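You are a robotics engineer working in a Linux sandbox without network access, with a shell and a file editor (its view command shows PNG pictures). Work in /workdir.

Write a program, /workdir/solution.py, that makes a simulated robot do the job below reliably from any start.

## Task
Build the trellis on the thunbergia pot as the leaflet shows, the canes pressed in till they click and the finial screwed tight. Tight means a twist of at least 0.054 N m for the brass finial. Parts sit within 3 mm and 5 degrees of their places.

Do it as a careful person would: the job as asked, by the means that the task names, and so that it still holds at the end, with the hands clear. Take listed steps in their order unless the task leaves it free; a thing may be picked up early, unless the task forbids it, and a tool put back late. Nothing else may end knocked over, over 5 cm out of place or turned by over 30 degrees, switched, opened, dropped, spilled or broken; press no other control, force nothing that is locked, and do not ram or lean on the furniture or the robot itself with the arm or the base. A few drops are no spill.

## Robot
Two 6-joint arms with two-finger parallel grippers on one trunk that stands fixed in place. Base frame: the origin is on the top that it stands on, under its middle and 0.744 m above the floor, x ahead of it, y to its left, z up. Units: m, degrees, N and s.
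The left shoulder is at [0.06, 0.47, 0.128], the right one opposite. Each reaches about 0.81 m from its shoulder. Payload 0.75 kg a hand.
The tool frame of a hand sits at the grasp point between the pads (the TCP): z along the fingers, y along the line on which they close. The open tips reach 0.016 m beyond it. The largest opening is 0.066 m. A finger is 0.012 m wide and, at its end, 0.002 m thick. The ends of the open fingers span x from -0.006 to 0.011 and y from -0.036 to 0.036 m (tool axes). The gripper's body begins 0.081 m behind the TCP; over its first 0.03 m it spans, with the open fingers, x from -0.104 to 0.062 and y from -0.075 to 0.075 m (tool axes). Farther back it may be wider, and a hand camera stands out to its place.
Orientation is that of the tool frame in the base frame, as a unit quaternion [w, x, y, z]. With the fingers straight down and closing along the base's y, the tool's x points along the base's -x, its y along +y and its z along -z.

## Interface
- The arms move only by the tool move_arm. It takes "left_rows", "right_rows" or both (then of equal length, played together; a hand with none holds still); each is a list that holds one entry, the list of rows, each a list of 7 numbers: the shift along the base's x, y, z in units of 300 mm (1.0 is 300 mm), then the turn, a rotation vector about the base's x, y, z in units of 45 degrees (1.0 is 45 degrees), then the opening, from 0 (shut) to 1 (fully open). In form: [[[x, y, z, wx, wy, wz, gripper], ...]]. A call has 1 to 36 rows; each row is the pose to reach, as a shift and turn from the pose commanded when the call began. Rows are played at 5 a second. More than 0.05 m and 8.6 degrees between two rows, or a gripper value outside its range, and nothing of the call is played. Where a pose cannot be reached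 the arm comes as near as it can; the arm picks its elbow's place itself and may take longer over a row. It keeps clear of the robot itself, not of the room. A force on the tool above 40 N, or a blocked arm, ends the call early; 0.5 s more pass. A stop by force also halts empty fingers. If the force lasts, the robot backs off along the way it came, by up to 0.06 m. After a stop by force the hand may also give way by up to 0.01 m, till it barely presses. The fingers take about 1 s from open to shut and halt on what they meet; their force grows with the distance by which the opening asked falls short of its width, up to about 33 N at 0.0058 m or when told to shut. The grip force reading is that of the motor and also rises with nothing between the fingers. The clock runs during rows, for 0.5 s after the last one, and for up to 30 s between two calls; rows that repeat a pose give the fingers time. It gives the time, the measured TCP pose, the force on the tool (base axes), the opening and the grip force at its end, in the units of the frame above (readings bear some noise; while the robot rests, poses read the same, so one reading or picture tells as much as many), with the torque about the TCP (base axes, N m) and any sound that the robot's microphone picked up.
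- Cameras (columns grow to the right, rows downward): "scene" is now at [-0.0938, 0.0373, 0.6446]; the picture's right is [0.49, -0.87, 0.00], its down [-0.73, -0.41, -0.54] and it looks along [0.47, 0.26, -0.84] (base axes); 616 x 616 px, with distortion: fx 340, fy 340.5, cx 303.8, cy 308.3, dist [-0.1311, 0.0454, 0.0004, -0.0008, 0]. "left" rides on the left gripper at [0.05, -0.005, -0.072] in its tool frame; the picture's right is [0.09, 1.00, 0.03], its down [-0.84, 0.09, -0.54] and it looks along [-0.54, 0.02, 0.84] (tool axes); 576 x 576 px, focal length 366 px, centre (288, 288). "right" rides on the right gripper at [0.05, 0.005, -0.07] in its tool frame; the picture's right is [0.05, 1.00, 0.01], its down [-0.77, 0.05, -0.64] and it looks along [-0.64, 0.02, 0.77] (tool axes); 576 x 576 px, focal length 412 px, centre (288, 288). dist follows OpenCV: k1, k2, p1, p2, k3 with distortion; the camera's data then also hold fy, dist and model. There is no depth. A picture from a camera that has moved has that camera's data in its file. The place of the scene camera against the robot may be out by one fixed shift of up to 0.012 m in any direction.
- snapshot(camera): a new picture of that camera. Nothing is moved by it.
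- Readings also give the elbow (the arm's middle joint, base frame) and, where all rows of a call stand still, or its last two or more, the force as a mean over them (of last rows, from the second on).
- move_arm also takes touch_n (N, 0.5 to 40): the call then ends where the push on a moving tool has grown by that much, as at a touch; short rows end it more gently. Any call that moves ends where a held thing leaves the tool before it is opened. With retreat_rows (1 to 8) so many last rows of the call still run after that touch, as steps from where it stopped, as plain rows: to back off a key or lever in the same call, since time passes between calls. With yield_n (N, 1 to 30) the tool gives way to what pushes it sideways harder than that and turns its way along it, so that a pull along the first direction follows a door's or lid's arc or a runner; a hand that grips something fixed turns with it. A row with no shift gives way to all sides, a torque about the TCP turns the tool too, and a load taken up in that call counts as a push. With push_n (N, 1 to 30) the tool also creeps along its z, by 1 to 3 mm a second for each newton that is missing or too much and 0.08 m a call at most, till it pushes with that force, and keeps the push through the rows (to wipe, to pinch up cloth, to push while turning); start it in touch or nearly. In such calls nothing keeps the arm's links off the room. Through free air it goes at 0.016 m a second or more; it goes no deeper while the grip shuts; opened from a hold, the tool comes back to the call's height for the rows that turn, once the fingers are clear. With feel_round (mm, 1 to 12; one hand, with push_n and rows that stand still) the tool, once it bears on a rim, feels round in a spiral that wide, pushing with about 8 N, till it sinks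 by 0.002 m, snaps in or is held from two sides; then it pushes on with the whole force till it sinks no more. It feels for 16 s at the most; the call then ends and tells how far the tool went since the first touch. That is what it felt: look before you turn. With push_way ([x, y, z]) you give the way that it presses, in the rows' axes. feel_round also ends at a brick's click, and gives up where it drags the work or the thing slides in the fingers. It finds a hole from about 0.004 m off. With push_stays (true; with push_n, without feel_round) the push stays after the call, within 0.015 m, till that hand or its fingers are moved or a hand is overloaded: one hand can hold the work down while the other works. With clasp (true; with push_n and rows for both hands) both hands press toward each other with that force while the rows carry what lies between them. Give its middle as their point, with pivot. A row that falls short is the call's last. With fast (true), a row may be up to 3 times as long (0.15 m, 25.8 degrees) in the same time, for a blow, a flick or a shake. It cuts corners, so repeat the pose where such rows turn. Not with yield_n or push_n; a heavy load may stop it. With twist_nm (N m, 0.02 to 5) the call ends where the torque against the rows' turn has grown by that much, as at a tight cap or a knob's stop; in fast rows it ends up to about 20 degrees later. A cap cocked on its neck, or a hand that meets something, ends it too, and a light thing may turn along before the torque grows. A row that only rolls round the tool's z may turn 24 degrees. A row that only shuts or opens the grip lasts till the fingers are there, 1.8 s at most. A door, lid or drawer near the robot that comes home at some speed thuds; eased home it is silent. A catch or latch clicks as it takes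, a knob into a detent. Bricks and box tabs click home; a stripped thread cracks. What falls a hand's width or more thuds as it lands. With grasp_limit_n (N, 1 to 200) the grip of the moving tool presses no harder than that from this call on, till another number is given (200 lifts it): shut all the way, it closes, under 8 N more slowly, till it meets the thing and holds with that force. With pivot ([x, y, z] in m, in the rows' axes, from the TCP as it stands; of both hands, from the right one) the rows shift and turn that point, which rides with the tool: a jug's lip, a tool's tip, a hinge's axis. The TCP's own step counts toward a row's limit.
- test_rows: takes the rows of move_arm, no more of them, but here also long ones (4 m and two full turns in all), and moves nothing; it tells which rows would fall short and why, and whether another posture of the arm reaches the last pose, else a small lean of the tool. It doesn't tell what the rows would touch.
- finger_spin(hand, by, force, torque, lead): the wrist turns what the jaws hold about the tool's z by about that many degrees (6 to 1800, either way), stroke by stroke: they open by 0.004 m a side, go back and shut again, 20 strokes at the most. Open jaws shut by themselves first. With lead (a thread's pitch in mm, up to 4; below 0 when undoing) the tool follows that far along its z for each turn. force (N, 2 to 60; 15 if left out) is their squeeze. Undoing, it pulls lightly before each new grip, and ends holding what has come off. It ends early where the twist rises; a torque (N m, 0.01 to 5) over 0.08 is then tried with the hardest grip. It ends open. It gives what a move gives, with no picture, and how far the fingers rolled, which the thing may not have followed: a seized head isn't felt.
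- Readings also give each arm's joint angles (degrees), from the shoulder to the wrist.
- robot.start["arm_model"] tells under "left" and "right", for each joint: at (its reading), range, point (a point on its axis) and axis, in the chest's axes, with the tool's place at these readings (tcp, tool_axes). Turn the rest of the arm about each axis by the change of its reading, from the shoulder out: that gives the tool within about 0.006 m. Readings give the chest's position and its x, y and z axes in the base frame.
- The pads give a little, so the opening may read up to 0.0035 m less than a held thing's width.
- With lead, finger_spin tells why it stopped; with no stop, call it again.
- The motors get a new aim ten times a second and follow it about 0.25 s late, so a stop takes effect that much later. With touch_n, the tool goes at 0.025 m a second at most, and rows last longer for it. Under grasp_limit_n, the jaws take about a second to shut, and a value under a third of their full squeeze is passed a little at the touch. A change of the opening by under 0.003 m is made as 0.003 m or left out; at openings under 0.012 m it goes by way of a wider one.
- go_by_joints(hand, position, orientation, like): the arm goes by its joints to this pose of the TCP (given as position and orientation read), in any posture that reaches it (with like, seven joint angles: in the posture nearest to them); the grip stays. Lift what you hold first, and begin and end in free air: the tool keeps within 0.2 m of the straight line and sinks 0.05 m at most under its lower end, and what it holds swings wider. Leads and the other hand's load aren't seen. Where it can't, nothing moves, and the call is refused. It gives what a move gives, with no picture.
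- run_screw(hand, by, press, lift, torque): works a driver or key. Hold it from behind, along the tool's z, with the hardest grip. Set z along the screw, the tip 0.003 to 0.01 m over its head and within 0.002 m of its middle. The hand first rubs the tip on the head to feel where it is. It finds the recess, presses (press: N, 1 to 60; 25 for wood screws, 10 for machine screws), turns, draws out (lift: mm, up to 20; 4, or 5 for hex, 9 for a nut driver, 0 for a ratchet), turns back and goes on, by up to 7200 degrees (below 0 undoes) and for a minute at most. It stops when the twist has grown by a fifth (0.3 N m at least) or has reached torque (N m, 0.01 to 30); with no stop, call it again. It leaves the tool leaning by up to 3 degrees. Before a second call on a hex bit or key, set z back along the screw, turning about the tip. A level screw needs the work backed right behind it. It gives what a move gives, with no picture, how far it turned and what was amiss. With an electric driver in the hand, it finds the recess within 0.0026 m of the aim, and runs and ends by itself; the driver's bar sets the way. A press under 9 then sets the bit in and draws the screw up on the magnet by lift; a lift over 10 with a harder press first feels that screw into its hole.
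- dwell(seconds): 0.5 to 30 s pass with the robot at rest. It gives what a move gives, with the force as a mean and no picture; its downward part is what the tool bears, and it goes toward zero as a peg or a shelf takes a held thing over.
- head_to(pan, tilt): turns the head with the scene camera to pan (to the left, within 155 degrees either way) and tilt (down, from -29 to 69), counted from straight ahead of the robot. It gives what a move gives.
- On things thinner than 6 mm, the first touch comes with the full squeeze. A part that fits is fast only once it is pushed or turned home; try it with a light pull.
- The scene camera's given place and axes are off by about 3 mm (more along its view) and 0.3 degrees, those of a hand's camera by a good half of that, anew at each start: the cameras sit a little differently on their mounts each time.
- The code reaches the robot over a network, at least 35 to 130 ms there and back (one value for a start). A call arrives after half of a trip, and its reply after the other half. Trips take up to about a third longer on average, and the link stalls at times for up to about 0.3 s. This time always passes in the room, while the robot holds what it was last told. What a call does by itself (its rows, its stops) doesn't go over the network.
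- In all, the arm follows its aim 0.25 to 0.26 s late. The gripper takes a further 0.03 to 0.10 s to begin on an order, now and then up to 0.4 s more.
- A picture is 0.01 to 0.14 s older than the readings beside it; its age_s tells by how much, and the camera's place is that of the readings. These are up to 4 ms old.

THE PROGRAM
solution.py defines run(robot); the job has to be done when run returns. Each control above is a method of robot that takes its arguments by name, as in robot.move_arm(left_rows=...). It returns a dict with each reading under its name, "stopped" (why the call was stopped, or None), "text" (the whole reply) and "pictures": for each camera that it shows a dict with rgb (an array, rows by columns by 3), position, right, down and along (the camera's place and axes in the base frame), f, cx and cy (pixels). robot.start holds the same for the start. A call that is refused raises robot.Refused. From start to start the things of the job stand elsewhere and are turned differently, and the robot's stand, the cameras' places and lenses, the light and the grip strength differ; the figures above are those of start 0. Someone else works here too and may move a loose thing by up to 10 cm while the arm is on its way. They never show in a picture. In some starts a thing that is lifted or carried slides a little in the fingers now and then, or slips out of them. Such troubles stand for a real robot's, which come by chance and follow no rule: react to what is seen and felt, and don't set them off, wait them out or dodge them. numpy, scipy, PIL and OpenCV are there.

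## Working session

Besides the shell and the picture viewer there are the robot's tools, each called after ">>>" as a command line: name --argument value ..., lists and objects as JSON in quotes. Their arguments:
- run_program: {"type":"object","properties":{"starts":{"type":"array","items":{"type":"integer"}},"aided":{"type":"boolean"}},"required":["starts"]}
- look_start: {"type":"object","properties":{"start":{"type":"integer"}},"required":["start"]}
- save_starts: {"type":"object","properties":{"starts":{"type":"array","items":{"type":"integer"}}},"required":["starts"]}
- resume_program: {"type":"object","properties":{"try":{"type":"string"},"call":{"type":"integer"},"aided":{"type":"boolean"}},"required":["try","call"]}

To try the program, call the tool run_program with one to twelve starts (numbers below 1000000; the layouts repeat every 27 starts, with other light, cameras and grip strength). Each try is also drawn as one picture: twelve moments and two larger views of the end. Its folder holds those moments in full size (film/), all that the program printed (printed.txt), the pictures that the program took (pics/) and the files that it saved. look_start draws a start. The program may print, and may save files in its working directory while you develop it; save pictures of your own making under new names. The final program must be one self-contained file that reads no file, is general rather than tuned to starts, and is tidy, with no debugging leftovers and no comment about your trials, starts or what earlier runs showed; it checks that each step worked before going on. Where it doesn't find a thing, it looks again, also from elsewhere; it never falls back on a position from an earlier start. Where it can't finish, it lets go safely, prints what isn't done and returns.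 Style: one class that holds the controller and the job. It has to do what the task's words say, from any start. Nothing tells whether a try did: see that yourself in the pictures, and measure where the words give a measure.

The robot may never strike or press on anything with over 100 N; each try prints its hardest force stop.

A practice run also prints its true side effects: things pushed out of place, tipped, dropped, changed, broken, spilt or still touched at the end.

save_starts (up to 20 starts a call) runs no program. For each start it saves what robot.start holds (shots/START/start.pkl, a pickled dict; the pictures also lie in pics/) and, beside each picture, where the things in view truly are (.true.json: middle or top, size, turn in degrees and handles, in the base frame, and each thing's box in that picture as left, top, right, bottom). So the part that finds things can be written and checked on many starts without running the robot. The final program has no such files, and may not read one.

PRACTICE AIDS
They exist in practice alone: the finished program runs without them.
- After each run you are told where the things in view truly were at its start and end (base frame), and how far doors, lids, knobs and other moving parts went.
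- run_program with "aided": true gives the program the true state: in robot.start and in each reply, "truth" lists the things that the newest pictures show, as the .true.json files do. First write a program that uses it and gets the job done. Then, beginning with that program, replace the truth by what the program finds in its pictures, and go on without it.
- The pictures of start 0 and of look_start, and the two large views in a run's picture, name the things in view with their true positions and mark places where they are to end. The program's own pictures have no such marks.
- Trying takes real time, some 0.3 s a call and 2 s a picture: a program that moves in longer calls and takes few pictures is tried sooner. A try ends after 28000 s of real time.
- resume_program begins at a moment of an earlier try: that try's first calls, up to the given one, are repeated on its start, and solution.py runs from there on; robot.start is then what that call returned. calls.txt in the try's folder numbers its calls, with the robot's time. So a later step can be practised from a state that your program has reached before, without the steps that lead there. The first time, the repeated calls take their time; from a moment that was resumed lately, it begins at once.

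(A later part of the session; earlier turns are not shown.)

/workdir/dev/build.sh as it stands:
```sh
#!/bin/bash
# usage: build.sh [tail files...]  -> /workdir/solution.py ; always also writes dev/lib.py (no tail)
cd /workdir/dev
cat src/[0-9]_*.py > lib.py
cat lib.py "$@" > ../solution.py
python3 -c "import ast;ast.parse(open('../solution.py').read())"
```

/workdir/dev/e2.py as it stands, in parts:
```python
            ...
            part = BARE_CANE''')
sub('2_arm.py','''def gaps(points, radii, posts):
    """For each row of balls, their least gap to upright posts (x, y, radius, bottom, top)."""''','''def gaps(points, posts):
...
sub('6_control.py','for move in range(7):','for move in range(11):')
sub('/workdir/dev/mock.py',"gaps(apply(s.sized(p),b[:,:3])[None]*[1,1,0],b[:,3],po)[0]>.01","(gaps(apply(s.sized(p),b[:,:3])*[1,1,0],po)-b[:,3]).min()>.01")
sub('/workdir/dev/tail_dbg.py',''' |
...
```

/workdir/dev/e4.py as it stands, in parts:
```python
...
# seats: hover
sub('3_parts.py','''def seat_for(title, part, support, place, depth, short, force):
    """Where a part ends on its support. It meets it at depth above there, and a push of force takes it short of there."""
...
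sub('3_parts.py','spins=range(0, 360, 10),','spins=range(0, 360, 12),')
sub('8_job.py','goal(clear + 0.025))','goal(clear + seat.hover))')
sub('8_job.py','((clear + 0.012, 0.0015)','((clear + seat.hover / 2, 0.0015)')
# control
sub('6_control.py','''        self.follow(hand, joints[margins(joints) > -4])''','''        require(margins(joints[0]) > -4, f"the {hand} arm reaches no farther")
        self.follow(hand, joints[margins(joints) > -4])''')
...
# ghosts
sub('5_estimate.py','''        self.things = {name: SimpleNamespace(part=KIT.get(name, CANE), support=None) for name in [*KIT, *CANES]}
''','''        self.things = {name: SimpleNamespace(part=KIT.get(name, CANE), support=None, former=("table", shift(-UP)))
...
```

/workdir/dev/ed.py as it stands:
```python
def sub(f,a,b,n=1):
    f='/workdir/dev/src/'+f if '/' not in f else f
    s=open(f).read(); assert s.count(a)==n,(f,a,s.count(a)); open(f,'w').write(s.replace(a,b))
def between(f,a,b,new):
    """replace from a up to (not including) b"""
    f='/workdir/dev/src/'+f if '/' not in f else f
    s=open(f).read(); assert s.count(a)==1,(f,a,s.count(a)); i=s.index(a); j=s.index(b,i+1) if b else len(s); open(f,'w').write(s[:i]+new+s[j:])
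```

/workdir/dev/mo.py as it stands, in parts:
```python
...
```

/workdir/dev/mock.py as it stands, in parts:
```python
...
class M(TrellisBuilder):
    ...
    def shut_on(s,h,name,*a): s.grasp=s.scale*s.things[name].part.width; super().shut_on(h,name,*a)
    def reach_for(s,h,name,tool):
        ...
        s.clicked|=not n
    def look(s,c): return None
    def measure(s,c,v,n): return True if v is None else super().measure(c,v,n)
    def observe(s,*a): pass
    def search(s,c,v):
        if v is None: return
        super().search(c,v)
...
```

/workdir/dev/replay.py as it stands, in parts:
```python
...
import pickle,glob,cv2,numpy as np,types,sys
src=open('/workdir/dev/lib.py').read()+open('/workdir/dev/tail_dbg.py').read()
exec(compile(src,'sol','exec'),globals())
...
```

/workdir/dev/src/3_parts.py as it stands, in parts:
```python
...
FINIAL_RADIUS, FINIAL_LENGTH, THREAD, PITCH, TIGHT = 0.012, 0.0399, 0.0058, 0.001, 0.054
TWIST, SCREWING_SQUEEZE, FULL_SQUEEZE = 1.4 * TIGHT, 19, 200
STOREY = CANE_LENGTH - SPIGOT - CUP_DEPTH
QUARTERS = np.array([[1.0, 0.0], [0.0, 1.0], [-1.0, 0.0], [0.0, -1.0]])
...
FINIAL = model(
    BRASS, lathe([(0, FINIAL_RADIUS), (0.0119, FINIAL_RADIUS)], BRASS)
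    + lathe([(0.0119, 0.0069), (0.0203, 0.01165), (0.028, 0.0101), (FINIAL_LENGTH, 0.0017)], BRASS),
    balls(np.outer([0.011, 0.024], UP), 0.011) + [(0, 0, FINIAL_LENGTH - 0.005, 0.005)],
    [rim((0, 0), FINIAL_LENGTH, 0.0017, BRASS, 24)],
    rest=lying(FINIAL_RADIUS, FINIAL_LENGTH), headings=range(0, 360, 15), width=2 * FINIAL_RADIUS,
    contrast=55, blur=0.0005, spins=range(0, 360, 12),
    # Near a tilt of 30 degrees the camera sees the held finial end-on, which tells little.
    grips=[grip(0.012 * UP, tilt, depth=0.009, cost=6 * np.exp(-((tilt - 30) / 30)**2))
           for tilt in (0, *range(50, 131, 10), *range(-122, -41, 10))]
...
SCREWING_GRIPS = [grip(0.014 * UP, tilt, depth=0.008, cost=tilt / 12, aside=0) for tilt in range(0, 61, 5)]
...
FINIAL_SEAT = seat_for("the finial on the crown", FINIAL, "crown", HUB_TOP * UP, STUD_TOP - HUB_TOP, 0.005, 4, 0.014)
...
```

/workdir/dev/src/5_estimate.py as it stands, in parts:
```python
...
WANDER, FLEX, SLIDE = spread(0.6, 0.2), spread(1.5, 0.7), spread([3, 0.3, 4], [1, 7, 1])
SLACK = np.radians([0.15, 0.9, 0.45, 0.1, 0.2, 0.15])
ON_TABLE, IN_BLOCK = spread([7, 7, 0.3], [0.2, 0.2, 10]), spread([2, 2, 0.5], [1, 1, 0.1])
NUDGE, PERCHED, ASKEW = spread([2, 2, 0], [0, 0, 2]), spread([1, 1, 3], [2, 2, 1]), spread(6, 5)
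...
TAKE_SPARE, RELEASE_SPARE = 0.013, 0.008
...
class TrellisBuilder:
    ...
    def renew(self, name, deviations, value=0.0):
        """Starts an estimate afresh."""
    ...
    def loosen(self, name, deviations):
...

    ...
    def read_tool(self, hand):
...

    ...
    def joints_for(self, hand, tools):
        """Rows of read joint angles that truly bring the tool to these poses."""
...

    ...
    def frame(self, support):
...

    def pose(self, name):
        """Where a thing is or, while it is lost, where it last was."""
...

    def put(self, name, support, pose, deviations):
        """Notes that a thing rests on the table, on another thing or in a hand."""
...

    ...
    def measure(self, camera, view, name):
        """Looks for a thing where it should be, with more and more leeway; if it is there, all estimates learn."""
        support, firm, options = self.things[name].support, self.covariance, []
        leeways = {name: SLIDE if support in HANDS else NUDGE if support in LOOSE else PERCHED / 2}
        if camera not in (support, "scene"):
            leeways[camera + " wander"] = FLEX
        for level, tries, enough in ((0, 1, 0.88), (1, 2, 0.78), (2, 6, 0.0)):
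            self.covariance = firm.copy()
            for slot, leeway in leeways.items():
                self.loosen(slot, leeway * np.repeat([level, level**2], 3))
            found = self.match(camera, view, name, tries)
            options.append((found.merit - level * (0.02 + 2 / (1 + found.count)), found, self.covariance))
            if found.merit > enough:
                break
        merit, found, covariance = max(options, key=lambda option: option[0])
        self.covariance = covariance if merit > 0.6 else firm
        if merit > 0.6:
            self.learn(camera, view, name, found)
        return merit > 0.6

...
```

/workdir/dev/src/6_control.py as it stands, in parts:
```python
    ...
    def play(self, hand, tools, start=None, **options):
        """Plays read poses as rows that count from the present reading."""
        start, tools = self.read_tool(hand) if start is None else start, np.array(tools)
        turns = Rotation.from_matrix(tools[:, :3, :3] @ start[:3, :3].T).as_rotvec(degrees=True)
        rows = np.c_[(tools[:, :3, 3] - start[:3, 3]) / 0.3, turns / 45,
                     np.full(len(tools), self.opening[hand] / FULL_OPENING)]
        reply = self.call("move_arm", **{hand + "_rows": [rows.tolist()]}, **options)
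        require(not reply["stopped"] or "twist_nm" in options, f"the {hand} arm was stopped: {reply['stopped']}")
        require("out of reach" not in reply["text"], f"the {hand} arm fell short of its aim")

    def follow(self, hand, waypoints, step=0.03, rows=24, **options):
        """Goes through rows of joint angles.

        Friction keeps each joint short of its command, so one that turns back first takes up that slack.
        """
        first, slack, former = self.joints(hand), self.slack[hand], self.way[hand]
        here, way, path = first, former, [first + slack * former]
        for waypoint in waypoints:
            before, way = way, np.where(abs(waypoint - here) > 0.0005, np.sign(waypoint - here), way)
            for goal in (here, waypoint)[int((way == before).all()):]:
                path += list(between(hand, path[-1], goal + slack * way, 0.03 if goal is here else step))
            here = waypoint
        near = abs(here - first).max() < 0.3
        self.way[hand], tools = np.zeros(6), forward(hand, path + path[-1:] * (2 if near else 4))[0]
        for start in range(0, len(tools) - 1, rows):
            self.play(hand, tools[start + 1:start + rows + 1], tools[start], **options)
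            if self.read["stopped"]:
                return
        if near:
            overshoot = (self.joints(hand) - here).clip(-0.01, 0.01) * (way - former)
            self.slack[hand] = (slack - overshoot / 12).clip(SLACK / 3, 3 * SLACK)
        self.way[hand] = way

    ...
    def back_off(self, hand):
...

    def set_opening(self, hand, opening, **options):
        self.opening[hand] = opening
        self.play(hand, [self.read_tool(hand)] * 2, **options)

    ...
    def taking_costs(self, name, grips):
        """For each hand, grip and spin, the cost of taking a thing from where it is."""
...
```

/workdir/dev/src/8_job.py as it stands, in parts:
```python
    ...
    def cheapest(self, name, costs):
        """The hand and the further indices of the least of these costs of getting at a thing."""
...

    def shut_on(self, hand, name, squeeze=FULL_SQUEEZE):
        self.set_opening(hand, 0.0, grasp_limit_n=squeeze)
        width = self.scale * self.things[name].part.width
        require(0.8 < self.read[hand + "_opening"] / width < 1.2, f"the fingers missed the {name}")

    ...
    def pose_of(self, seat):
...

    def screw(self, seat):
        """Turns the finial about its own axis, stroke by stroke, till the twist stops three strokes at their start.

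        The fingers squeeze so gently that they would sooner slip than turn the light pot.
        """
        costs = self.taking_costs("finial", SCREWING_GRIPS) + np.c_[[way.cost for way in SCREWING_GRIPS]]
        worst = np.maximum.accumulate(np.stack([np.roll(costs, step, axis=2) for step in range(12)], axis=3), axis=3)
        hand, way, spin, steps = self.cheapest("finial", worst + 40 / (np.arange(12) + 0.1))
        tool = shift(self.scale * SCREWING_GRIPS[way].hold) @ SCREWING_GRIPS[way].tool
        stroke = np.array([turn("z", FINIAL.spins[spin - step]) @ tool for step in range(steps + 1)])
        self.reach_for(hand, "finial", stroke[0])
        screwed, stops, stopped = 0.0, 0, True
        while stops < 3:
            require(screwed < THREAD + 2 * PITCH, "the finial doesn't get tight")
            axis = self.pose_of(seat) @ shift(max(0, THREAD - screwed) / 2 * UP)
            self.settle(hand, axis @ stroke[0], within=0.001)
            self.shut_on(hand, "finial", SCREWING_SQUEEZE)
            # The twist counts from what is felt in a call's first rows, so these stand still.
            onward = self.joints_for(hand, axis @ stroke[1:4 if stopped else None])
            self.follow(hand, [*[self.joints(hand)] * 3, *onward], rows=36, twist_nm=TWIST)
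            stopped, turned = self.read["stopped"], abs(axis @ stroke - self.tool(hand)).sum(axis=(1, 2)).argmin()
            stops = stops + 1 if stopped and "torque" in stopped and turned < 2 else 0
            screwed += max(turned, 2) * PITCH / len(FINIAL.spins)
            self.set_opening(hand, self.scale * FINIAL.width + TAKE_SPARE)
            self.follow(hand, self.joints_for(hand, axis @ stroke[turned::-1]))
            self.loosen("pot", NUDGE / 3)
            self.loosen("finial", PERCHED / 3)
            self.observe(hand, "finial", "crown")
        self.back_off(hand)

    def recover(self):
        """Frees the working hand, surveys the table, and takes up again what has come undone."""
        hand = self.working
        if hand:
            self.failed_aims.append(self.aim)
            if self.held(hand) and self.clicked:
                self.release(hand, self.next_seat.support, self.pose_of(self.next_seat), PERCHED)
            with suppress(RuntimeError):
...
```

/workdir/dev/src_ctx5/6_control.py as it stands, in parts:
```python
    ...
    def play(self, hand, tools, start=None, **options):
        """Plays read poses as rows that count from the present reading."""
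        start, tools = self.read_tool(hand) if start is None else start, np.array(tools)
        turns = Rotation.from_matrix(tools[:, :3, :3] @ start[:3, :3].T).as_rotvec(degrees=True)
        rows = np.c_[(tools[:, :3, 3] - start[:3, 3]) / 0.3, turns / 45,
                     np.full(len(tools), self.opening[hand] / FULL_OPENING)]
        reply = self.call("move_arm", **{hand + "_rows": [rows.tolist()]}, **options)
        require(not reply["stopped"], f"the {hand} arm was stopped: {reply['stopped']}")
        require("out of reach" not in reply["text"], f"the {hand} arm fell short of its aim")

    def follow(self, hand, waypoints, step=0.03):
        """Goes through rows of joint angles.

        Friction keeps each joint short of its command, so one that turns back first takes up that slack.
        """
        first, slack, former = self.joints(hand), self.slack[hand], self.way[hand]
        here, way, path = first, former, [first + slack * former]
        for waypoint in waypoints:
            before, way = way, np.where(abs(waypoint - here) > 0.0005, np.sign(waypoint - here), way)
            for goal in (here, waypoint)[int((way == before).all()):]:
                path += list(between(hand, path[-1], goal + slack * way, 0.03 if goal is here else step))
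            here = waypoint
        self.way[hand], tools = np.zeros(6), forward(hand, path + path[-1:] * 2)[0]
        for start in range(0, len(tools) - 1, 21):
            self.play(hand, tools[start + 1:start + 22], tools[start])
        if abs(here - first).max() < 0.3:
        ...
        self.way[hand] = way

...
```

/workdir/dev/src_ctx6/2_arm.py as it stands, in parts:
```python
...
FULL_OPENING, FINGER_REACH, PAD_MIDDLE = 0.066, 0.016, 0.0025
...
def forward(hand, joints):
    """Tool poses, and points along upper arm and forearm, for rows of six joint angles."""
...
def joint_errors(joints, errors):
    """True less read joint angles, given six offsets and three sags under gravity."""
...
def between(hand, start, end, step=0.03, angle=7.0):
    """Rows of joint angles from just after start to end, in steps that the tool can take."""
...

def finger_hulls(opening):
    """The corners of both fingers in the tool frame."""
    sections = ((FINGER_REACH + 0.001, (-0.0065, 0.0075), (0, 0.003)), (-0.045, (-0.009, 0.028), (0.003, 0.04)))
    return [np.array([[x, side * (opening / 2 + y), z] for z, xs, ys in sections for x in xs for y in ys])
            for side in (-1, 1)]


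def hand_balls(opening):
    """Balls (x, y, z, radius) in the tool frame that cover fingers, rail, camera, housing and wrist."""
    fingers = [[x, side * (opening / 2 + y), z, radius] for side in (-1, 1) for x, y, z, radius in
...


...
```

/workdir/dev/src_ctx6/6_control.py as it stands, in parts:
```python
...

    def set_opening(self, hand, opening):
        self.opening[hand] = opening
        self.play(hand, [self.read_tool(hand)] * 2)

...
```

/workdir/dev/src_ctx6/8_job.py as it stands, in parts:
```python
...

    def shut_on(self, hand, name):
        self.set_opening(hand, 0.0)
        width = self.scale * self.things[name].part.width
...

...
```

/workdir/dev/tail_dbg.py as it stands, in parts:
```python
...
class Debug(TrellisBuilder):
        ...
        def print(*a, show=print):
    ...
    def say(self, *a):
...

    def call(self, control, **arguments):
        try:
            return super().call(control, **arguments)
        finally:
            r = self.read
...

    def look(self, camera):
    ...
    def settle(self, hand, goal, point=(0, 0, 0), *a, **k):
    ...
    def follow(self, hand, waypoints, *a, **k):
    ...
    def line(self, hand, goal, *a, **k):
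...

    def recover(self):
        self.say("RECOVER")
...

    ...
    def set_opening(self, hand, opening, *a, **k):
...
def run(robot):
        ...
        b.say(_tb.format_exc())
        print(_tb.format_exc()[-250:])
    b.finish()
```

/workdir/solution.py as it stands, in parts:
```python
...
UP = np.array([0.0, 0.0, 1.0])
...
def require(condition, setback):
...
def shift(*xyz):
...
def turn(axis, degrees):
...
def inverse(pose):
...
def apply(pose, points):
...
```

View /workdir/dev/m0.png

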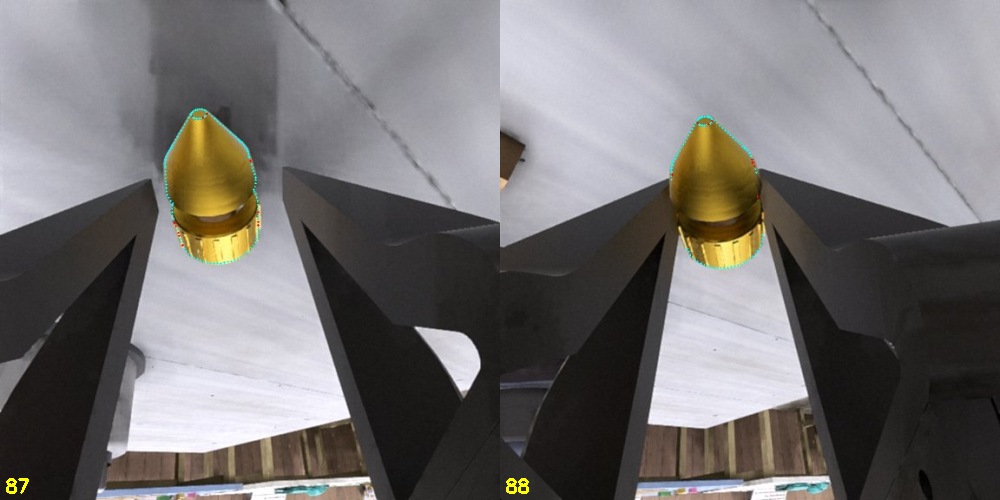

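```bash
cd /workdir/dev && for s in 1 2 3 6 7 8; do stat -c "%y" ../runs/028_start$s/{solution.py,trace.txt,film.png} | cut -c12-19 | tr '\n' ' '; echo; done
cat > e5.py <<'EOF'
from ed import *
sub('3_parts.py','TWIST, SCREWING_SQUEEZE, FULL_SQUEEZE = 1.4 * TIGHT, 19, 200\n','TWIST = 1.5 * TIGHT\n')
sub('3_parts.py','Near a tilt of 30 degrees','Near a tilt of -30 degrees')
sub('3_parts.py','np.exp(-((tilt - 30) / 30)**2)','np.exp(-((tilt + 30) / 30)**2)')
between('2_arm.py','def finger_hulls(opening):','def hand_balls','''def finger_hulls(opening):
    """The corners of both fingers' halves in the tool frame."""
    sections = ((FINGER_REACH + 0.001, (-0.0065, 0.0075), (0, 0.003)), (-0.045, (-0.009, 0.028), (0.003, 0.04)),
                (-0.068, (-0.02, 0.03), (0.004, 0.04)))
    return [np.array([[x, side * (opening / 2 + y), z] for z, xs, ys in half for x in xs for y in ys])
            for side in (-1, 1) for half in (sections[:2], sections[1:])]


''')
sub('5_estimate.py','SLACK = np.radians([0.15, 0.9, 0.45, 0.1, 0.2, 0.15])\n','SLACK, SAG = np.radians([0.12, 0.9, 0.38, 0.11, 0.15, 0.14]), np.r_[np.zeros(6), 0.068, 0, 0]\n')
sub('5_estimate.py','((0, 1, 0.88), (1, 2, 0.78), (2, 6, 0.0))','((0, 1, 0.9), (1, 2, 0.86), (2, 6, 0.0))')
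sub('6_control.py','def follow(self, hand, waypoints, step=0.03, rows=24, **options):','def follow(self, hand, waypoints, step=0.03):')
sub('6_control.py','''        Friction keeps each joint short of its command, so one that turns back first takes up that slack.
''','''        The shoulder sags below its command, and friction keeps each joint short of it,
        so one that turns back first takes up that slack.
''')
between('6_control.py','''        self.way[hand], tools = np.zeros(6), forward(''','''        if near:
''','''        path = np.array(path + path[-1:] * (2 if near else 4))
        self.way[hand], tools = np.zeros(6), forward(hand, path - joint_errors(path, SAG))[0]
        for start in range(0, len(tools) - 1, 24):
            self.play(hand, tools[start + 1:start + 25], tools[start])
''')
sub('6_control.py','require(not reply["stopped"] or "twist_nm" in options, ','require(not reply["stopped"], ')
sub('6_control.py','''    def set_opening(self, hand, opening, **options):
        self.opening[hand] = opening
        self.play(hand, [self.read_tool(hand)] * 2, **options)''','''    def set_opening(self, hand, opening):
        self.opening[hand] = opening
        self.play(hand, [self.read_tool(hand)] * 2)''')
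sub('8_job.py','''    def shut_on(self, hand, name, squeeze=FULL_SQUEEZE):
        self.set_opening(hand, 0.0, grasp_limit_n=squeeze)''','''    def shut_on(self, hand, name):
        self.set_opening(hand, 0.0)''')
between('8_job.py','    def screw(self, seat):','    def recover(self):','''    def screw(self, seat):
        """Turns the finial about its own axis, stroke by stroke, till two strokes in a row find it tight."""
        costs = self.taking_costs("finial", SCREWING_GRIPS) + np.c_[[way.cost for way in SCREWING_GRIPS]]
        worst = np.maximum.accumulate(np.stack([np.roll(costs, step, axis=2) for step in range(21)], axis=3), axis=3)
        hand, way, spin, steps = self.cheapest("finial", worst + 40 / (np.arange(21) + 0.1))
        tool = shift(self.scale * SCREWING_GRIPS[way].hold) @ SCREWING_GRIPS[way].tool
        arc = np.array([turn("z", FINIAL.spins[spin - step]) @ tool for step in range(steps + 1)])
        self.reach_for(hand, "finial", arc[0])
        twists = self.stroke(hand, arc[:8], np.inf)
        idle, screwed, tight = np.median(twists), 0.0, 0
        while tight < 2:
            require(screwed < THREAD + 1.5 * PITCH, "the finial doesn't get tight")
            self.follow(hand, self.joints_for(hand, self.pose("finial") @ shift(0.004 * UP) @ arc[len(twists)::-1]))
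            self.loosen("pot", NUDGE / 3)
            self.loosen("finial", PERCHED / 3)
            self.observe(hand, "finial", "crown")
            self.settle(hand, self.pose_of(seat) @ shift(max(0, THREAD - screwed) / 2 * UP) @ arc[0], within=0.001)
            self.shut_on(hand, "finial")
            twists = self.stroke(hand, arc, idle + TWIST)
            tight = tight + 1 if twists[-1] > idle + TWIST and (len(twists) < 3 or not tight) else 0
            screwed += len(twists) * PITCH / len(FINIAL.spins)
            self.set_opening(hand, self.scale * FINIAL.width + TAKE_SPARE)
        self.back_off(hand)

    def stroke(self, hand, arc, most):
        """Goes along an arc in steps, till it strays or the twist at the wrist passes most; gives the twists."""
        self.renew(hand + " wander", WANDER)
        step, centre = inverse(arc[0]) @ arc[1], inverse(arc[0])[:3, 3]
        start, twists = apply(self.tool(hand), centre), []
        for _ in arc[1:]:
            self.line(hand, self.tool(hand) @ step)
            twists.append(self.read[hand + "_torque"] @ -self.read_tool(hand)[:3, 2])
            if twists[-1] > most or np.linalg.norm(apply(self.tool(hand), centre) - start) > 0.0035:
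                break
        return twists

''')
sub('/workdir/dev/tail_dbg.py','''    def recover(self):''','''    def stroke(self, hand, arc, most):
        c = inverse(arc[0])[:3, 3]; p = apply(self.tool(hand), c)
        t = super().stroke(hand, arc, most)
        self.say("  STROKE most %.0f" % (most * 100), "of", len(arc) - 1, ":", *np.round(np.array(t) * 100).astype(int), "strayed", ((apply(self.tool(hand), c) - p) * 1e3).round(1))
        return t

    def recover(self):''')
sub('/workdir/dev/mock.py',"    def look(s,c): return None\n","    def look(s,c): return None\n    def stroke(s,h,arc,most):\n        if most>1: s.out.append('arc%d'%(12*len(arc)-12))\n        s.put('finial','crown',s.pose_of(FINIAL_SEAT),np.zeros(6)); return [0. if most>1 else 1.]\n")
EOF
python3 e5.py; ./build.sh tail_dbg.py; export OMP_NUM_THREADS=1; (timeout 560 python3 mock.py "range(0,27,2)" > m1.txt 2>&1 &  timeout 560 python3 mock.py "range(1,27,2)" > m2.txt 2>&1; wait); cat m1.txt m2.txt | cut -c1-200 | sed 's/ [LR]\{10\}/ /'
```

```text
10:23:22 12:10:19 00:00:00 
10:23:44 11:33:28 00:00:00 
10:23:22 10:39:03 00:00:00 
10:23:21 10:40:52 00:00:00 
10:23:44 10:48:32 00:00:00 
10:23:21 11:04:12 00:00:00 
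0 fi-100:L10(1.5)>10(0.3) fi-50:L40(1.3)>50(0.4) fi-0:L0(0.9) arc84 21s
2 fi-90:R0(1.2)>0(0.2) fi-50:L40(1.4)>50(0.4) fi-0:L0(1.1) arc84 22s
4 fi-60:R30(1.3)>60(1.1) fi-0:L0(1.1) arc84 17s
6 fi-60:L30(1.6)>60(0.4) fi-0:L0(1.0) arc84 17s
8 fi-80:R10(1.9)>80(2.2) fi-0:L0(0.7) arc84 17s
10 fi72:L18(2.6)>72(1.6) fi-0:L0(1.0) arc84 17s
12 fi-50:R40(1.7)>50(0.4) fi-35:R35(0.8) arc84 16s
14 fi-60:R30(1.9)>60(0.7) fi-5:L5(2.0) arc84 24s
16 fi72:L18(1.7)>72(0.5) fi-0:L0(1.4) arc84 22s
18 fi82:L8(1.3)>82(0.5) fi-0:L0(1.0) arc84 15s
20 fi-110:L23(3.6)>20(0.2) fi-50:L40(1.3)>50(0.4) fi-30:L30(1.0) arc84 20s
22 fi92:L2(1.6)>92(0.9) fi-25:L25(0.8) arc84 14s
24 fi-80:R10(1.4)>80(0.6) fi-35:L35(1.1) arc84 16s
26 fi-70:L20(2.0)>70(1.4) fi-0:L0(1.1) arc84 16s
1 fi-80:L10(1.4)>80(0.4) fi-0:L0(0.9) arc84 15s
3 fi-70:R20(1.3)>70(1.6) fi-10:L10(1.5) arc84 15s
5 fi-60:R30(1.9)>60(0.5) fi-25:L25(1.0) arc84 20s
7 fi-60:R30(1.5)>60(0.4) fi-25:L25(0.8) arc84 21s
9 fi-70:R20(1.4)>70(0.4) fi-30:L30(0.7) arc84 21s
11 fi-60:L30(1.5)>60(0.4) fi-0:L0(0.8) arc84 20s
13 fi-70:L20(1.4)>70(0.4) fi-0:L0(0.8) arc84 17s
15 fi-70:L20(1.6)>70(0.4) fi-0:L0(1.9) arc84 20s
17 fi-80:R10(1.5)>80(1.1) fi-0:L0(1.0) arc84 15s
19 fi82:R8(1.3)>82(0.5) fi-20:L20(1.0) arc84 23s
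21 fi-70:L20(1.3)>70(0.4) fi-30:L30(0.9) arc84 15s
23 fi-60:R30(1.3)>60(0.5) fi-25:L25(1.0) arc84 19s
25 fi-60:L30(2.4)>60(0.6) fi-0:L0(0.9) arc84 17s
```

```bash
cd /workdir/dev && python3 - <<'EOF'
from ed import *
sub('8_job.py','tight = tight + 1 if twists[-1] > idle + TWIST and (len(twists) < 3 or not tight) else 0','tight = 0 if twists[-1] <= idle + TWIST else tight + 1 if len(twists) < 3 else 1')
sub('/workdir/dev/tail_dbg.py','''    def call(self, control, **arguments):
        try:''','''    def call(self, control, **arguments):
        if self.read["time"] > globals().get("CAP", 1800):
            raise TimeoutError("cap")
        try:''')
sub('/workdir/dev/tail_dbg.py','print(_tb.format_exc()[-250:])','print(_tb.format_exc()[-90:])')
EOF
./build.sh tail_dbg.py
```

```text
(no output)
```

>>> run_program --starts '[0,4,5,6,8,9,10,12]' --aided true

```text
start 0: the program ran to its end; ended at 1087 s after 606 calls; force stops 0; side effects: none; picture: runs/029_start0/film.png
truly, at the start (base frame, m): thunbergia pot middle [0.242, 0.285, 0.088], turned -156.0 degrees; trellis hoop middle [0.448, 0.457, 0.012], turned -132.0 degrees; trellis crown middle [0.608, 0.329, 0.028], turned 143.0 degrees; trellis cane middle [0.125, 0.148, 0.045], turned 84.0 degrees; trellis cane middle [0.16, 0.1, 0.045], turned -147.0 degrees; trellis cane middle [0.194, 0.052, 0.045], turned 93.0 degrees; trellis cane middle [0.229, 0.005, 0.045], turned 106.0 degrees; trellis cane middle [0.078, 0.113, 0.045], turned -50.0 degrees; trellis cane middle [0.112, 0.065, 0.045], turned -164.0 degrees; trellis cane middle [0.147, 0.018, 0.045], turned 132.0 degrees; trellis cane middle [0.181, -0.03, 0.045], turned 164.0 degrees; brass finial middle [0.075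, 0.318, 0.008], turned 59.0 degrees; cane block middle [0.153, 0.059, 0.007], turned -144.0 degrees
truly, at the end (base frame, m): thunbergia pot middle [0.237, 0.289, 0.088], turned -156.0 degrees; trellis hoop middle [0.237, 0.289, 0.157], turned -156.0 degrees; trellis crown middle [0.237, 0.289, 0.263], turned 113.0 degrees; trellis cane middle [0.261, 0.351, 0.11], turned 79.0 degrees; trellis cane middle [0.262, 0.351, 0.2], turned -77.0 degrees; trellis cane middle [0.299, 0.265, 0.2], turned 103.0 degrees; trellis cane middle [0.175, 0.314, 0.2], turned 55.0 degrees; trellis cane middle [0.214, 0.227, 0.11], turned -11.0 degrees; trellis cane middle [0.175, 0.313, 0.11], turned -81.0 degrees; trellis cane middle [0.3, 0.265, 0.11], turned 126.0 degrees; trellis cane middle [0.213, 0.227, 0.2], turned 141.0 degrees; brass finial middle [0.237, 0.289, 0.304], turned -163.0 degrees
606 The trellis is built.

start 4: the program ran to its end; ended at 1102 s after 626 calls; force stops 0; side effects: none; picture: runs/029_start4/film.png
truly, at the start (base frame, m): thunbergia pot middle [0.194, 0.167, 0.091], turned 7.0 degrees; trellis hoop middle [0.362, 0.401, 0.014], turned -14.0 degrees; trellis crown middle [0.501, 0.171, 0.031], turned 136.0 degrees; trellis cane middle [0.136, 0.02, 0.048], turned -144.0 degrees; trellis cane middle [0.178, -0.022, 0.048], turned 23.0 degrees; trellis cane middle [0.219, -0.063, 0.048], turned 72.0 degrees; trellis cane middle [0.261, -0.105, 0.048], turned -17.0 degrees; trellis cane middle [0.094, -0.022, 0.048], turned -33.0 degrees; trellis cane middle [0.136, -0.063, 0.048], turned 34.0 degrees; trellis cane middle [0.178, -0.105, 0.048], turned -101.0 degrees; trellis cane middle [0.22, -0.146, 0.048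], turned 160.0 degrees; brass finial middle [0.041, -0.141, 0.011], turned -1.0 degrees; cane block middle [0.178, -0.063, 0.009], turned -135.0 degrees; leaflet middle [0.697, 0.093, 0.139], turned -131.0 degrees
truly, at the end (base frame, m): thunbergia pot middle [0.193, 0.171, 0.091], turned 7.0 degrees; trellis hoop middle [0.193, 0.171, 0.16], turned -84.0 degrees; trellis crown middle [0.193, 0.171, 0.266], turned 96.0 degrees; trellis cane middle [0.234, 0.223, 0.113], turned -32.0 degrees; trellis cane middle [0.151, 0.118, 0.113], turned 74.0 degrees; trellis cane middle [0.235, 0.223, 0.203], turned 47.0 degrees; trellis cane middle [0.151, 0.119, 0.203], turned -66.0 degrees; trellis cane middle [0.141, 0.212, 0.113], turned -7.0 degrees; trellis cane middle [0.245, 0.129, 0.113], turned -66.0 degrees; trellis cane middle [0.141, 0.212, 0.203], turned -51.0 degrees; trellis cane middle [0.245, 0.129, 0.203], turned -109.0 degrees; brass finial middle [0.193, 0.171, 0.307], turned 118.0 degrees
626 The trellis is built.

start 5: the program ran to its end; ended at 1341 s after 765 calls; force stops 0; side effects: none; picture: runs/029_start5/film.png
truly, at the start (base frame, m): thunbergia pot middle [0.273, 0.061, 0.083], turned -82.0 degrees; trellis hoop middle [0.208, 0.344, 0.006], turned -87.0 degrees; trellis crown middle [0.393, 0.347, 0.023], turned 55.0 degrees; trellis cane middle [0.122, -0.15, 0.04], turned 166.0 degrees; trellis cane middle [0.181, -0.142, 0.04], turned -25.0 degrees; trellis cane middle [0.24, -0.134, 0.04], turned 40.0 degrees; trellis cane middle [0.298, -0.126, 0.04], turned 89.0 degrees; trellis cane middle [0.13, -0.208, 0.04], turned -155.0 degrees; trellis cane middle [0.189, -0.2, 0.04], turned -50.0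 degrees; trellis cane middle [0.247, -0.192, 0.04], turned -35.0 degrees; trellis cane middle [0.306, -0.185, 0.04], turned 122.0 degrees; brass finial middle [0.39, -0.187, 0.003], turned 180.0 degrees; cane block middle [0.214, -0.167, 0.002], turned -82.0 degrees; leaflet middle [0.615, 0.365, 0.114], turned -92.0 degrees
truly, at the end (base frame, m): thunbergia pot middle [0.273, 0.063, 0.083], turned -81.0 degrees; trellis hoop middle [0.273, 0.063, 0.153], turned -172.0 degrees; trellis crown middle [0.273, 0.063, 0.259], turned 98.0 degrees; trellis cane middle [0.313, 0.116, 0.106], turned 139.0 degrees; trellis cane middle [0.219, 0.102, 0.106], turned 18.0 degrees; trellis cane middle [0.313, 0.116, 0.196], turned 82.0 degrees; trellis cane middle [0.219, 0.103, 0.196], turned 117.0 degrees; trellis cane middle [0.327, 0.023, 0.106], turned 159.0 degrees; trellis cane middle [0.233, 0.009, 0.196], turned 34.0 degrees; trellis cane middle [0.233, 0.009, 0.106], turned -137.0 degrees; trellis cane middle [0.326, 0.023, 0.196], turned 51.0 degrees; brass finial middle [0.273, 0.063, 0.3], turned -11.0 degrees; cane block middle [0.214, -0.165, 0.002], turned -83.0 degrees
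765 The trellis is built.

start 6: the program ran to its end; ended at 1279 s after 726 calls; force stops 3, the hardest at 49 N; side effects: none; picture: runs/029_start6/film.png
truly, at the start (base frame, m): thunbergia pot middle [0.296, 0.15, 0.08], turned 43.0 degrees; trellis hoop middle [0.338, 0.493, 0.008], turned 22.0 degrees; trellis crown middle [0.546, 0.273, 0.024], turned -117.0 degrees; trellis cane middle [0.153, 0.12, 0.04], turned -14.0 degrees; trellis cane middle [0.187, 0.076, 0.04], turned -175.0 degrees; trellis cane middle [0.22, 0.032, 0.04], turned 86.0 degrees; trellis cane middle [0.254, -0.012, 0.04], turned 133.0 degrees; trellis cane middle [0.109, 0.086, 0.04], turned 139.0 degrees; trellis cane middle [0.143, 0.042, 0.04], turned -25.0 degrees; trellis cane middle [0.177, -0.002, 0.04], turned -120.0 degrees; trellis cane middle [0.21, -0.045, 0.04], turned 180.0 degrees; brass finial middle [0.101, 0.287, 0.005], turned -15.0 degrees; cane block middle [0.182, 0.037, 0.004], turned -142.0 degrees
truly, at the end (base frame, m): thunbergia pot middle [0.293, 0.153, 0.08], turned 42.0 degrees; trellis hoop middle [0.294, 0.153, 0.145], turned -48.0 degrees; trellis crown middle [0.294, 0.153, 0.245], turned -138.0 degrees; trellis cane middle [0.231, 0.156, 0.101], turned -5.0 degrees; trellis cane middle [0.296, 0.216, 0.101], turned -165.0 degrees; trellis cane middle [0.29, 0.09, 0.101], turned 160.0 degrees; trellis cane middle [0.231, 0.156, 0.186], turned 160.0 degrees; trellis cane middle [0.356, 0.15, 0.101], turned 137.0 degrees; trellis cane middle [0.297, 0.215, 0.186], turned -13.0 degrees; trellis cane middle [0.356, 0.149, 0.186], turned -99.0 degrees; trellis cane middle [0.29, 0.09, 0.186], turned 179.0 degrees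; brass finial middle [0.294, 0.153, 0.283], turned -171.0 degrees
331 Setback with the finial on the crown: the left arm was stopped: stopped in row 2 (left hand): the force on the tool passed its limit at 40 N (the readings are from after the stop); the commanded pose is now the measured one
350 Setback with the finial on the crown: the left arm was stopped: stopped in row 3 (left hand): the force on the tool passed its limit at 41 N (the readings are from after the stop); the commanded pose is now the measured one
367 Setback with the finial on the crown: the left arm was stopped: stopped in row 2 (left hand): the force on the tool passed its limit at 49 N (the readings are from after the stop); the commanded pose is now the measured one
726 The trellis is built.

start 8: the program ran to its end; ended at 1051 s after 602 calls; force stops 0; side effects: none; picture: runs/029_start8/film.png
truly, at the start (base frame, m): thunbergia pot middle [0.26, 0.223, 0.082], turned 118.0 degrees; trellis hoop middle [0.352, 0.471, 0.01], turned -11.0 degrees; trellis crown middle [0.538, 0.275, 0.025], turned 19.0 degrees; trellis cane middle [0.129, 0.112, 0.041], turned -48.0 degrees; trellis cane middle [0.168, 0.072, 0.041], turned 49.0 degrees; trellis cane middle [0.207, 0.033, 0.041], turned -62.0 degrees; trellis cane middle [0.246, -0.007, 0.041], turned 81.0 degrees; trellis cane middle [0.089, 0.073, 0.041], turned 29.0 degrees; trellis cane middle [0.128, 0.033, 0.041], turned -37.0 degrees; trellis cane middle [0.167, -0.006, 0.041], turned -39.0 degrees; trellis cane middle [0.206, -0.046, 0.041], turned -29.0 degrees; brass finial middle [0.123, -0.097, 0.006], turned -109.0 degrees; cane block middle [0.167, 0.033, 0.005], turned -136.0 degrees
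truly, at the end (base frame, m): thunbergia pot middle [0.257, 0.226, 0.082], turned 118.0 degrees; trellis hoop middle [0.257, 0.226, 0.147], turned -63.0 degrees; trellis crown middle [0.257, 0.226, 0.248], turned -63.0 degrees; trellis cane middle [0.197, 0.244, 0.103], turned -79.0 degrees; trellis cane middle [0.275, 0.286, 0.103], turned 33.0 degrees; trellis cane middle [0.317, 0.207, 0.188], turned -64.0 degrees; trellis cane middle [0.197, 0.245, 0.188], turned 88.0 degrees; trellis cane middle [0.238, 0.166, 0.103], turned 16.0 degrees; trellis cane middle [0.276, 0.286, 0.188], turned 33.0 degrees; trellis cane middle [0.238, 0.166, 0.188], turned 15.0 degrees; brass finial middle [0.257, 0.226, 0.287], turned 90.0 degrees
602 The trellis is built.

start 9: the program ran to its end; ended at 1414 s after 780 calls; force stops 0; side effects: none; picture: runs/029_start9/film.png
truly, at the start (base frame, m): thunbergia pot middle [0.299, 0.063, 0.084], turned 103.0 degrees; trellis hoop middle [0.098, 0.255, 0.009], turned -123.0 degrees; trellis crown middle [0.446, 0.291, 0.025], turned 10.0 degrees; trellis cane middle [0.163, -0.079, 0.042], turned -100.0 degrees; trellis cane middle [0.222, -0.079, 0.042], turned -88.0 degrees; trellis cane middle [0.28, -0.078, 0.042], turned -173.0 degrees; trellis cane middle [0.339, -0.078, 0.042], turned 170.0 degrees; trellis cane middle [0.164, -0.137, 0.042], turned 11.0 degrees; trellis cane middle [0.222, -0.137, 0.042], turned -50.0 degrees; trellis cane middle [0.281, -0.137, 0.042], turned -59.0 degrees; trellis cane middle [0.339, -0.137, 0.042], turned -20.0 degrees; brass finial middle [0.075, -0.113, 0.005], turned 173.0 degrees; cane block middle [0.251, -0.108, 0.004], turned -90.0 degrees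; leaflet middle [0.638, 0.401, 0.126], turned -91.0 degrees
truly, at the end (base frame, m): thunbergia pot middle [0.299, 0.066, 0.084], turned 101.0 degrees; trellis hoop middle [0.299, 0.066, 0.153], turned 10.0 degrees; trellis crown middle [0.299, 0.066, 0.258], turned -170.0 degrees; trellis cane middle [0.354, 0.029, 0.107], turned -64.0 degrees; trellis cane middle [0.244, 0.103, 0.107], turned -134.0 degrees; trellis cane middle [0.262, 0.012, 0.196], turned 97.0 degrees; trellis cane middle [0.337, 0.121, 0.196], turned 59.0 degrees; trellis cane middle [0.245, 0.104, 0.196], turned -70.0 degrees; trellis cane middle [0.262, 0.012, 0.107], turned -154.0 degrees; trellis cane middle [0.354, 0.029, 0.196], turned -92.0 degrees; brass finial middle [0.299, 0.066, 0.299], turned 5.0 degrees; cane block middle [0.25, -0.109, 0.004], turned -90.0 degrees
376 Setback with the finial on the crown: the finial slipped out of the right hand
780 The trellis is built.

start 10: the program ran to its end; ended at 1220 s after 696 calls; force stops 1, the hardest at 40 N; side effects: none; picture: runs/029_start10/film.png
truly, at the start (base frame, m): thunbergia pot middle [0.197, 0.319, 0.09], turned 143.0 degrees; trellis hoop middle [0.529, 0.431, 0.014], turned 36.0 degrees; trellis crown middle [0.409, 0.191, 0.03], turned -91.0 degrees; trellis cane middle [0.128, 0.066, 0.047], turned -61.0 degrees; trellis cane middle [0.182, 0.042, 0.047], turned 132.0 degrees; trellis cane middle [0.236, 0.018, 0.047], turned 108.0 degrees; trellis cane middle [0.289, -0.006, 0.047], turned -171.0 degrees; trellis cane middle [0.104, 0.013, 0.047], turned -173.0 degrees; trellis cane middle [0.158, -0.011, 0.047], turned -129.0 degrees; trellis cane middle [0.211,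 -0.035, 0.047], turned 73.0 degrees; trellis cane middle [0.265, -0.059, 0.047], turned -59.0 degrees; brass finial middle [0.35, 0.045, 0.01], turned 120.0 degrees
truly, at the end (base frame, m): thunbergia pot middle [0.194, 0.324, 0.09], turned 144.0 degrees; trellis hoop middle [0.194, 0.324, 0.158], turned 53.0 degrees; trellis crown middle [0.194, 0.325, 0.264], turned -127.0 degrees; trellis cane middle [0.184, 0.39, 0.112], turned 41.0 degrees; trellis cane middle [0.26, 0.334, 0.112], turned 135.0 degrees; trellis cane middle [0.204, 0.258, 0.112], turned -139.0 degrees; trellis cane middle [0.184, 0.39, 0.202], turned -147.0 degrees; trellis cane middle [0.128, 0.314, 0.112], turned -148.0 degrees; trellis cane middle [0.26, 0.334, 0.202], turned -90.0 degrees; trellis cane middle [0.128, 0.315, 0.202], turned 143.0 degrees; trellis cane middle [0.204, 0.259, 0.202], turned -1.0 degrees; brass finial middle [0.194, 0.325, 0.305], turned 163.0 degrees
82 Setback with the second cane in the pot: the left arm was stopped: stopped in row 4 (left hand): the force on the tool passed its limit at 40 N (the readings are from after the stop); the commanded pose is now the measured one
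696 The trellis is built.

start 12: the program ran to its end; ended at 1185 s after 681 calls; force stops 0; side effects: none; picture: runs/029_start12/film.png
truly, at the start (base frame, m): thunbergia pot middle [0.243, -0.014, 0.081], turned 163.0 degrees; trellis hoop middle [0.145, 0.196, 0.006], turned -20.0 degrees; trellis crown middle [0.428, 0.188, 0.022], turned -21.0 degrees; trellis cane middle [0.19, -0.13, 0.039], turned 83.0 degrees; trellis cane middle [0.242, -0.158, 0.039], turned -25.0 degrees; trellis cane middle [0.293, -0.185, 0.039], turned -1.0 degrees; trellis cane middle [0.345, -0.213, 0.039], turned 48.0 degrees; trellis cane middle [0.163, -0.181, 0.039], turned 27.0 degrees; trellis cane middle [0.214, -0.209, 0.039], turned 111.0 degrees; trellis cane middle [0.265, -0.237, 0.039], turned 123.0 degrees; trellis cane middle [0.317, -0.264, 0.039], turned 9.0 degrees; brass finial middle [0.217, -0.276, 0.002], turned -155.0 degrees; cane block middle [0.254, -0.197, 0.001], turned -118.0 degrees; leaflet middle [0.7, 0.22, 0.13], turned -96.0 degrees
truly, at the end (base frame, m): thunbergia pot middle [0.241, -0.016, 0.081], turned 159.0 degrees; trellis hoop middle [0.241, -0.016, 0.15], turned 158.0 degrees; trellis crown middle [0.241, -0.016, 0.255], turned -22.0 degrees; trellis cane middle [0.215, 0.044, 0.193], turned 62.0 degrees; trellis cane middle [0.214, 0.044, 0.104], turned -91.0 degrees; trellis cane middle [0.301, 0.01, 0.104], turned 85.0 degrees; trellis cane middle [0.181, -0.043, 0.104], turned 57.0 degrees; trellis cane middle [0.267, -0.077, 0.193], turned 9.0 degrees; trellis cane middle [0.18, -0.043, 0.193], turned 70.0 degrees; trellis cane middle [0.268, -0.077, 0.104], turned 129.0 degrees; trellis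 cane middle [0.302, 0.01, 0.193], turned 133.0 degrees; brass finial middle [0.241, -0.016, 0.296], turned 144.0 degrees; cane block middle [0.254, -0.197, 0.001], turned -119.0 degrees
681 The trellis is built.
```

```bash
cd /workdir/dev; cp -r src src_run029; for s in 0 4 5 6 8 9 10 12; do echo "== $s: $(grep -c STROKE ../runs/029_start$s/trace.txt) strokes, steps $(grep STROKE ../runs/029_start$s/trace.txt | tail -n +2 | sed 's/.* : //; s/strayed.*//' | wc -w)"; grep STROKE ../runs/029_start$s/trace.txt | sed -n '1p;3p' | cut -c21-; grep STROKE ../runs/029_start$s/trace.txt | tail -3 | cut -c21-; grep "offset finial" ../runs/029_start$s/trace.txt | tail -1| cut -c14-; done
```

```text
== 0: 11 strokes, steps 177
 most inf of 7 : 7 1 1 7 2 3 2 strayed [ 0.7 -0.1 -0.9]
 most 10 of 20 : 1 3 1 2 0 2 1 4 5 2 1 1 0 4 4 3 0 3 5 5 strayed [-0.7 -0.1  0. ]
 most 10 of 20 : 2 2 6 3 4 1 1 2 4 0 3 1 4 1 -2 4 6 -1 1 2 strayed [-0.1 -0.5 -0.6]
 most 10 of 20 : 6 -4 5 2 3 0 3 -3 -2 3 1 2 5 9 10 19 strayed [-0.2  1.5 -0.3]
 most 10 of 20 : 18 strayed [ 0.7  0.9 -0.1]
 offset finial 0.2 0.4 0.6
== 4: 12 strokes, steps 191
 most inf of 7 : 0 2 3 1 -2 3 2 strayed [ 1.   0.3 -0. ]
 most 10 of 20 : 1 0 4 3 -2 0 4 -1 4 5 2 4 3 -4 2 4 4 0 8 5 strayed [ 0.4 -0.7 -0.2]
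 most 10 of 20 : 6 1 4 3 1 5 3 5 2 5 4 3 0 3 4 2 3 0 0 0 strayed [-1.3 -0.7 -0.5]
 most 10 of 20 : 4 4 2 4 1 7 -1 5 8 12 strayed [ 0.2 -0.1 -0.3]
 most 10 of 20 : 18 strayed [-0.6 -0.5 -0.2]
 offset finial 0.2 0.1 1.1
== 5: 25 strokes, steps 206
 most inf of 7 : 3 3 1 1 1 0 2 strayed [0.4 1.6 0.1]
 most 9 of 9 : 4 5 3 4 6 0 8 7 6 strayed [-0.2 -0.1  0.3]
 most 9 of 9 : 6 4 2 4 5 5 2 6 7 strayed [-0.  -0.4 -0.3]
 most 9 of 9 : 0 -1 3 3 4 1 3 12 strayed [ 0.6 -0.5 -0.1]
 most 9 of 9 : 22 strayed [ 0.1 -0.   0.3]
 offset finial 0.8 0.2 1.1
== 6: 13 strokes, steps 212
 most inf of 7 : -3 4 4 1 0 3 4 strayed [ 0.6  0.1 -0.3]
 most 11 of 20 : 2 -3 1 3 1 4 -1 1 1 0 2 4 6 6 2 2 2 6 4 2 strayed [ 0.5 -0.8  0.4]
 most 11 of 20 : -3 4 2 -1 0 3 3 5 0 5 3 1 2 0 2 0 1 2 1 -2 strayed [0.  0.4 0.2]
 most 11 of 20 : 3 0 2 2 4 4 1 3 -3 5 4 0 6 2 1 4 -1 7 9 18 strayed [ 2.6 -2.7 -0.5]
 most 11 of 20 : 13 strayed [ 0.2 -0.1 -0.2]
 offset finial 0.5 0.5 1.6
== 8: 11 strokes, steps 163
 most inf of 7 : -3 1 -3 2 0 -1 1 strayed [ 1.2  0.1 -1.8]
 most 8 of 20 : 0 4 0 1 4 5 5 5 5 1 5 7 4 4 2 1 6 5 4 8 strayed [-0.1 -1.1 -0.3]
 most 8 of 20 : 3 6 10 strayed [-0.1  0.1 -0. ]
 most 8 of 20 : 1 -1 4 -3 0 3 2 -3 1 4 3 6 -1 -1 2 1 6 6 11 strayed [-1.8  0.2 -0. ]
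 most 8 of 20 : 21 strayed [-0.5 -0.3 -0.4]
 offset finial 0.4 -0.0 1.7
== 9: 25 strokes, steps 198
 most inf of 7 : 1 -2 0 2 0 0 2 strayed [-0.2 -1.2 -2.1]
 most 8 of 9 : -1 3 0 1 2 0 0 3 6 strayed [ 0.5 -0.4 -0.3]
 most 8 of 9 : 2 0 0 7 2 0 3 7 5 strayed [ 0.1 -0.4  0.1]
 most 8 of 9 : 8 strayed [-0.5 -0.1  0.2]
 most 8 of 9 : 7 14 strayed [ 1.6  0.7 -0.3]
 offset finial 1.2 0.5 2.3
== 10: 14 strokes, steps 213
 most inf of 7 : 0 0 1 3 -3 3 -1 strayed [ 0.6 -1.5  0.3]
 most 8 of 20 : 5 0 2 -1 0 0 -1 4 1 2 5 -2 1 4 1 3 3 1 1 4 strayed [-0.2  0.2 -0.6]
 most 8 of 20 : 1 4 7 4 5 2 3 3 1 2 0 3 3 6 0 3 -2 6 4 0 strayed [-0.5  0.9 -0.8]
 most 8 of 20 : -1 5 5 5 6 4 4 3 2 6 6 5 6 8 26 strayed [0.2 0.8 0.3]
 most 8 of 20 : 16 strayed [ 0.3 -0.1 -0.1]
 offset finial 0.2 0.5 0.4
== 12: 20 strokes, steps 163
 most inf of 7 : 1 0 -2 3 3 0 strayed [-0.1  0.7  5. ]
 most 9 of 9 : -3 -3 -3 -3 3 3 2 1 4 strayed [0.3 1.  0.7]
 most 9 of 9 : 3 -3 4 -1 -2 1 2 2 3 strayed [ 0.3 -0.3  0. ]
 most 9 of 9 : 2 1 -2 3 2 4 5 5 11 strayed [ 0.9 -0.1 -0.3]
 most 9 of 9 : 6 20 strayed [-0.9  0.5 -0.2]
 offset finial 0.5 0.1 0.6
```

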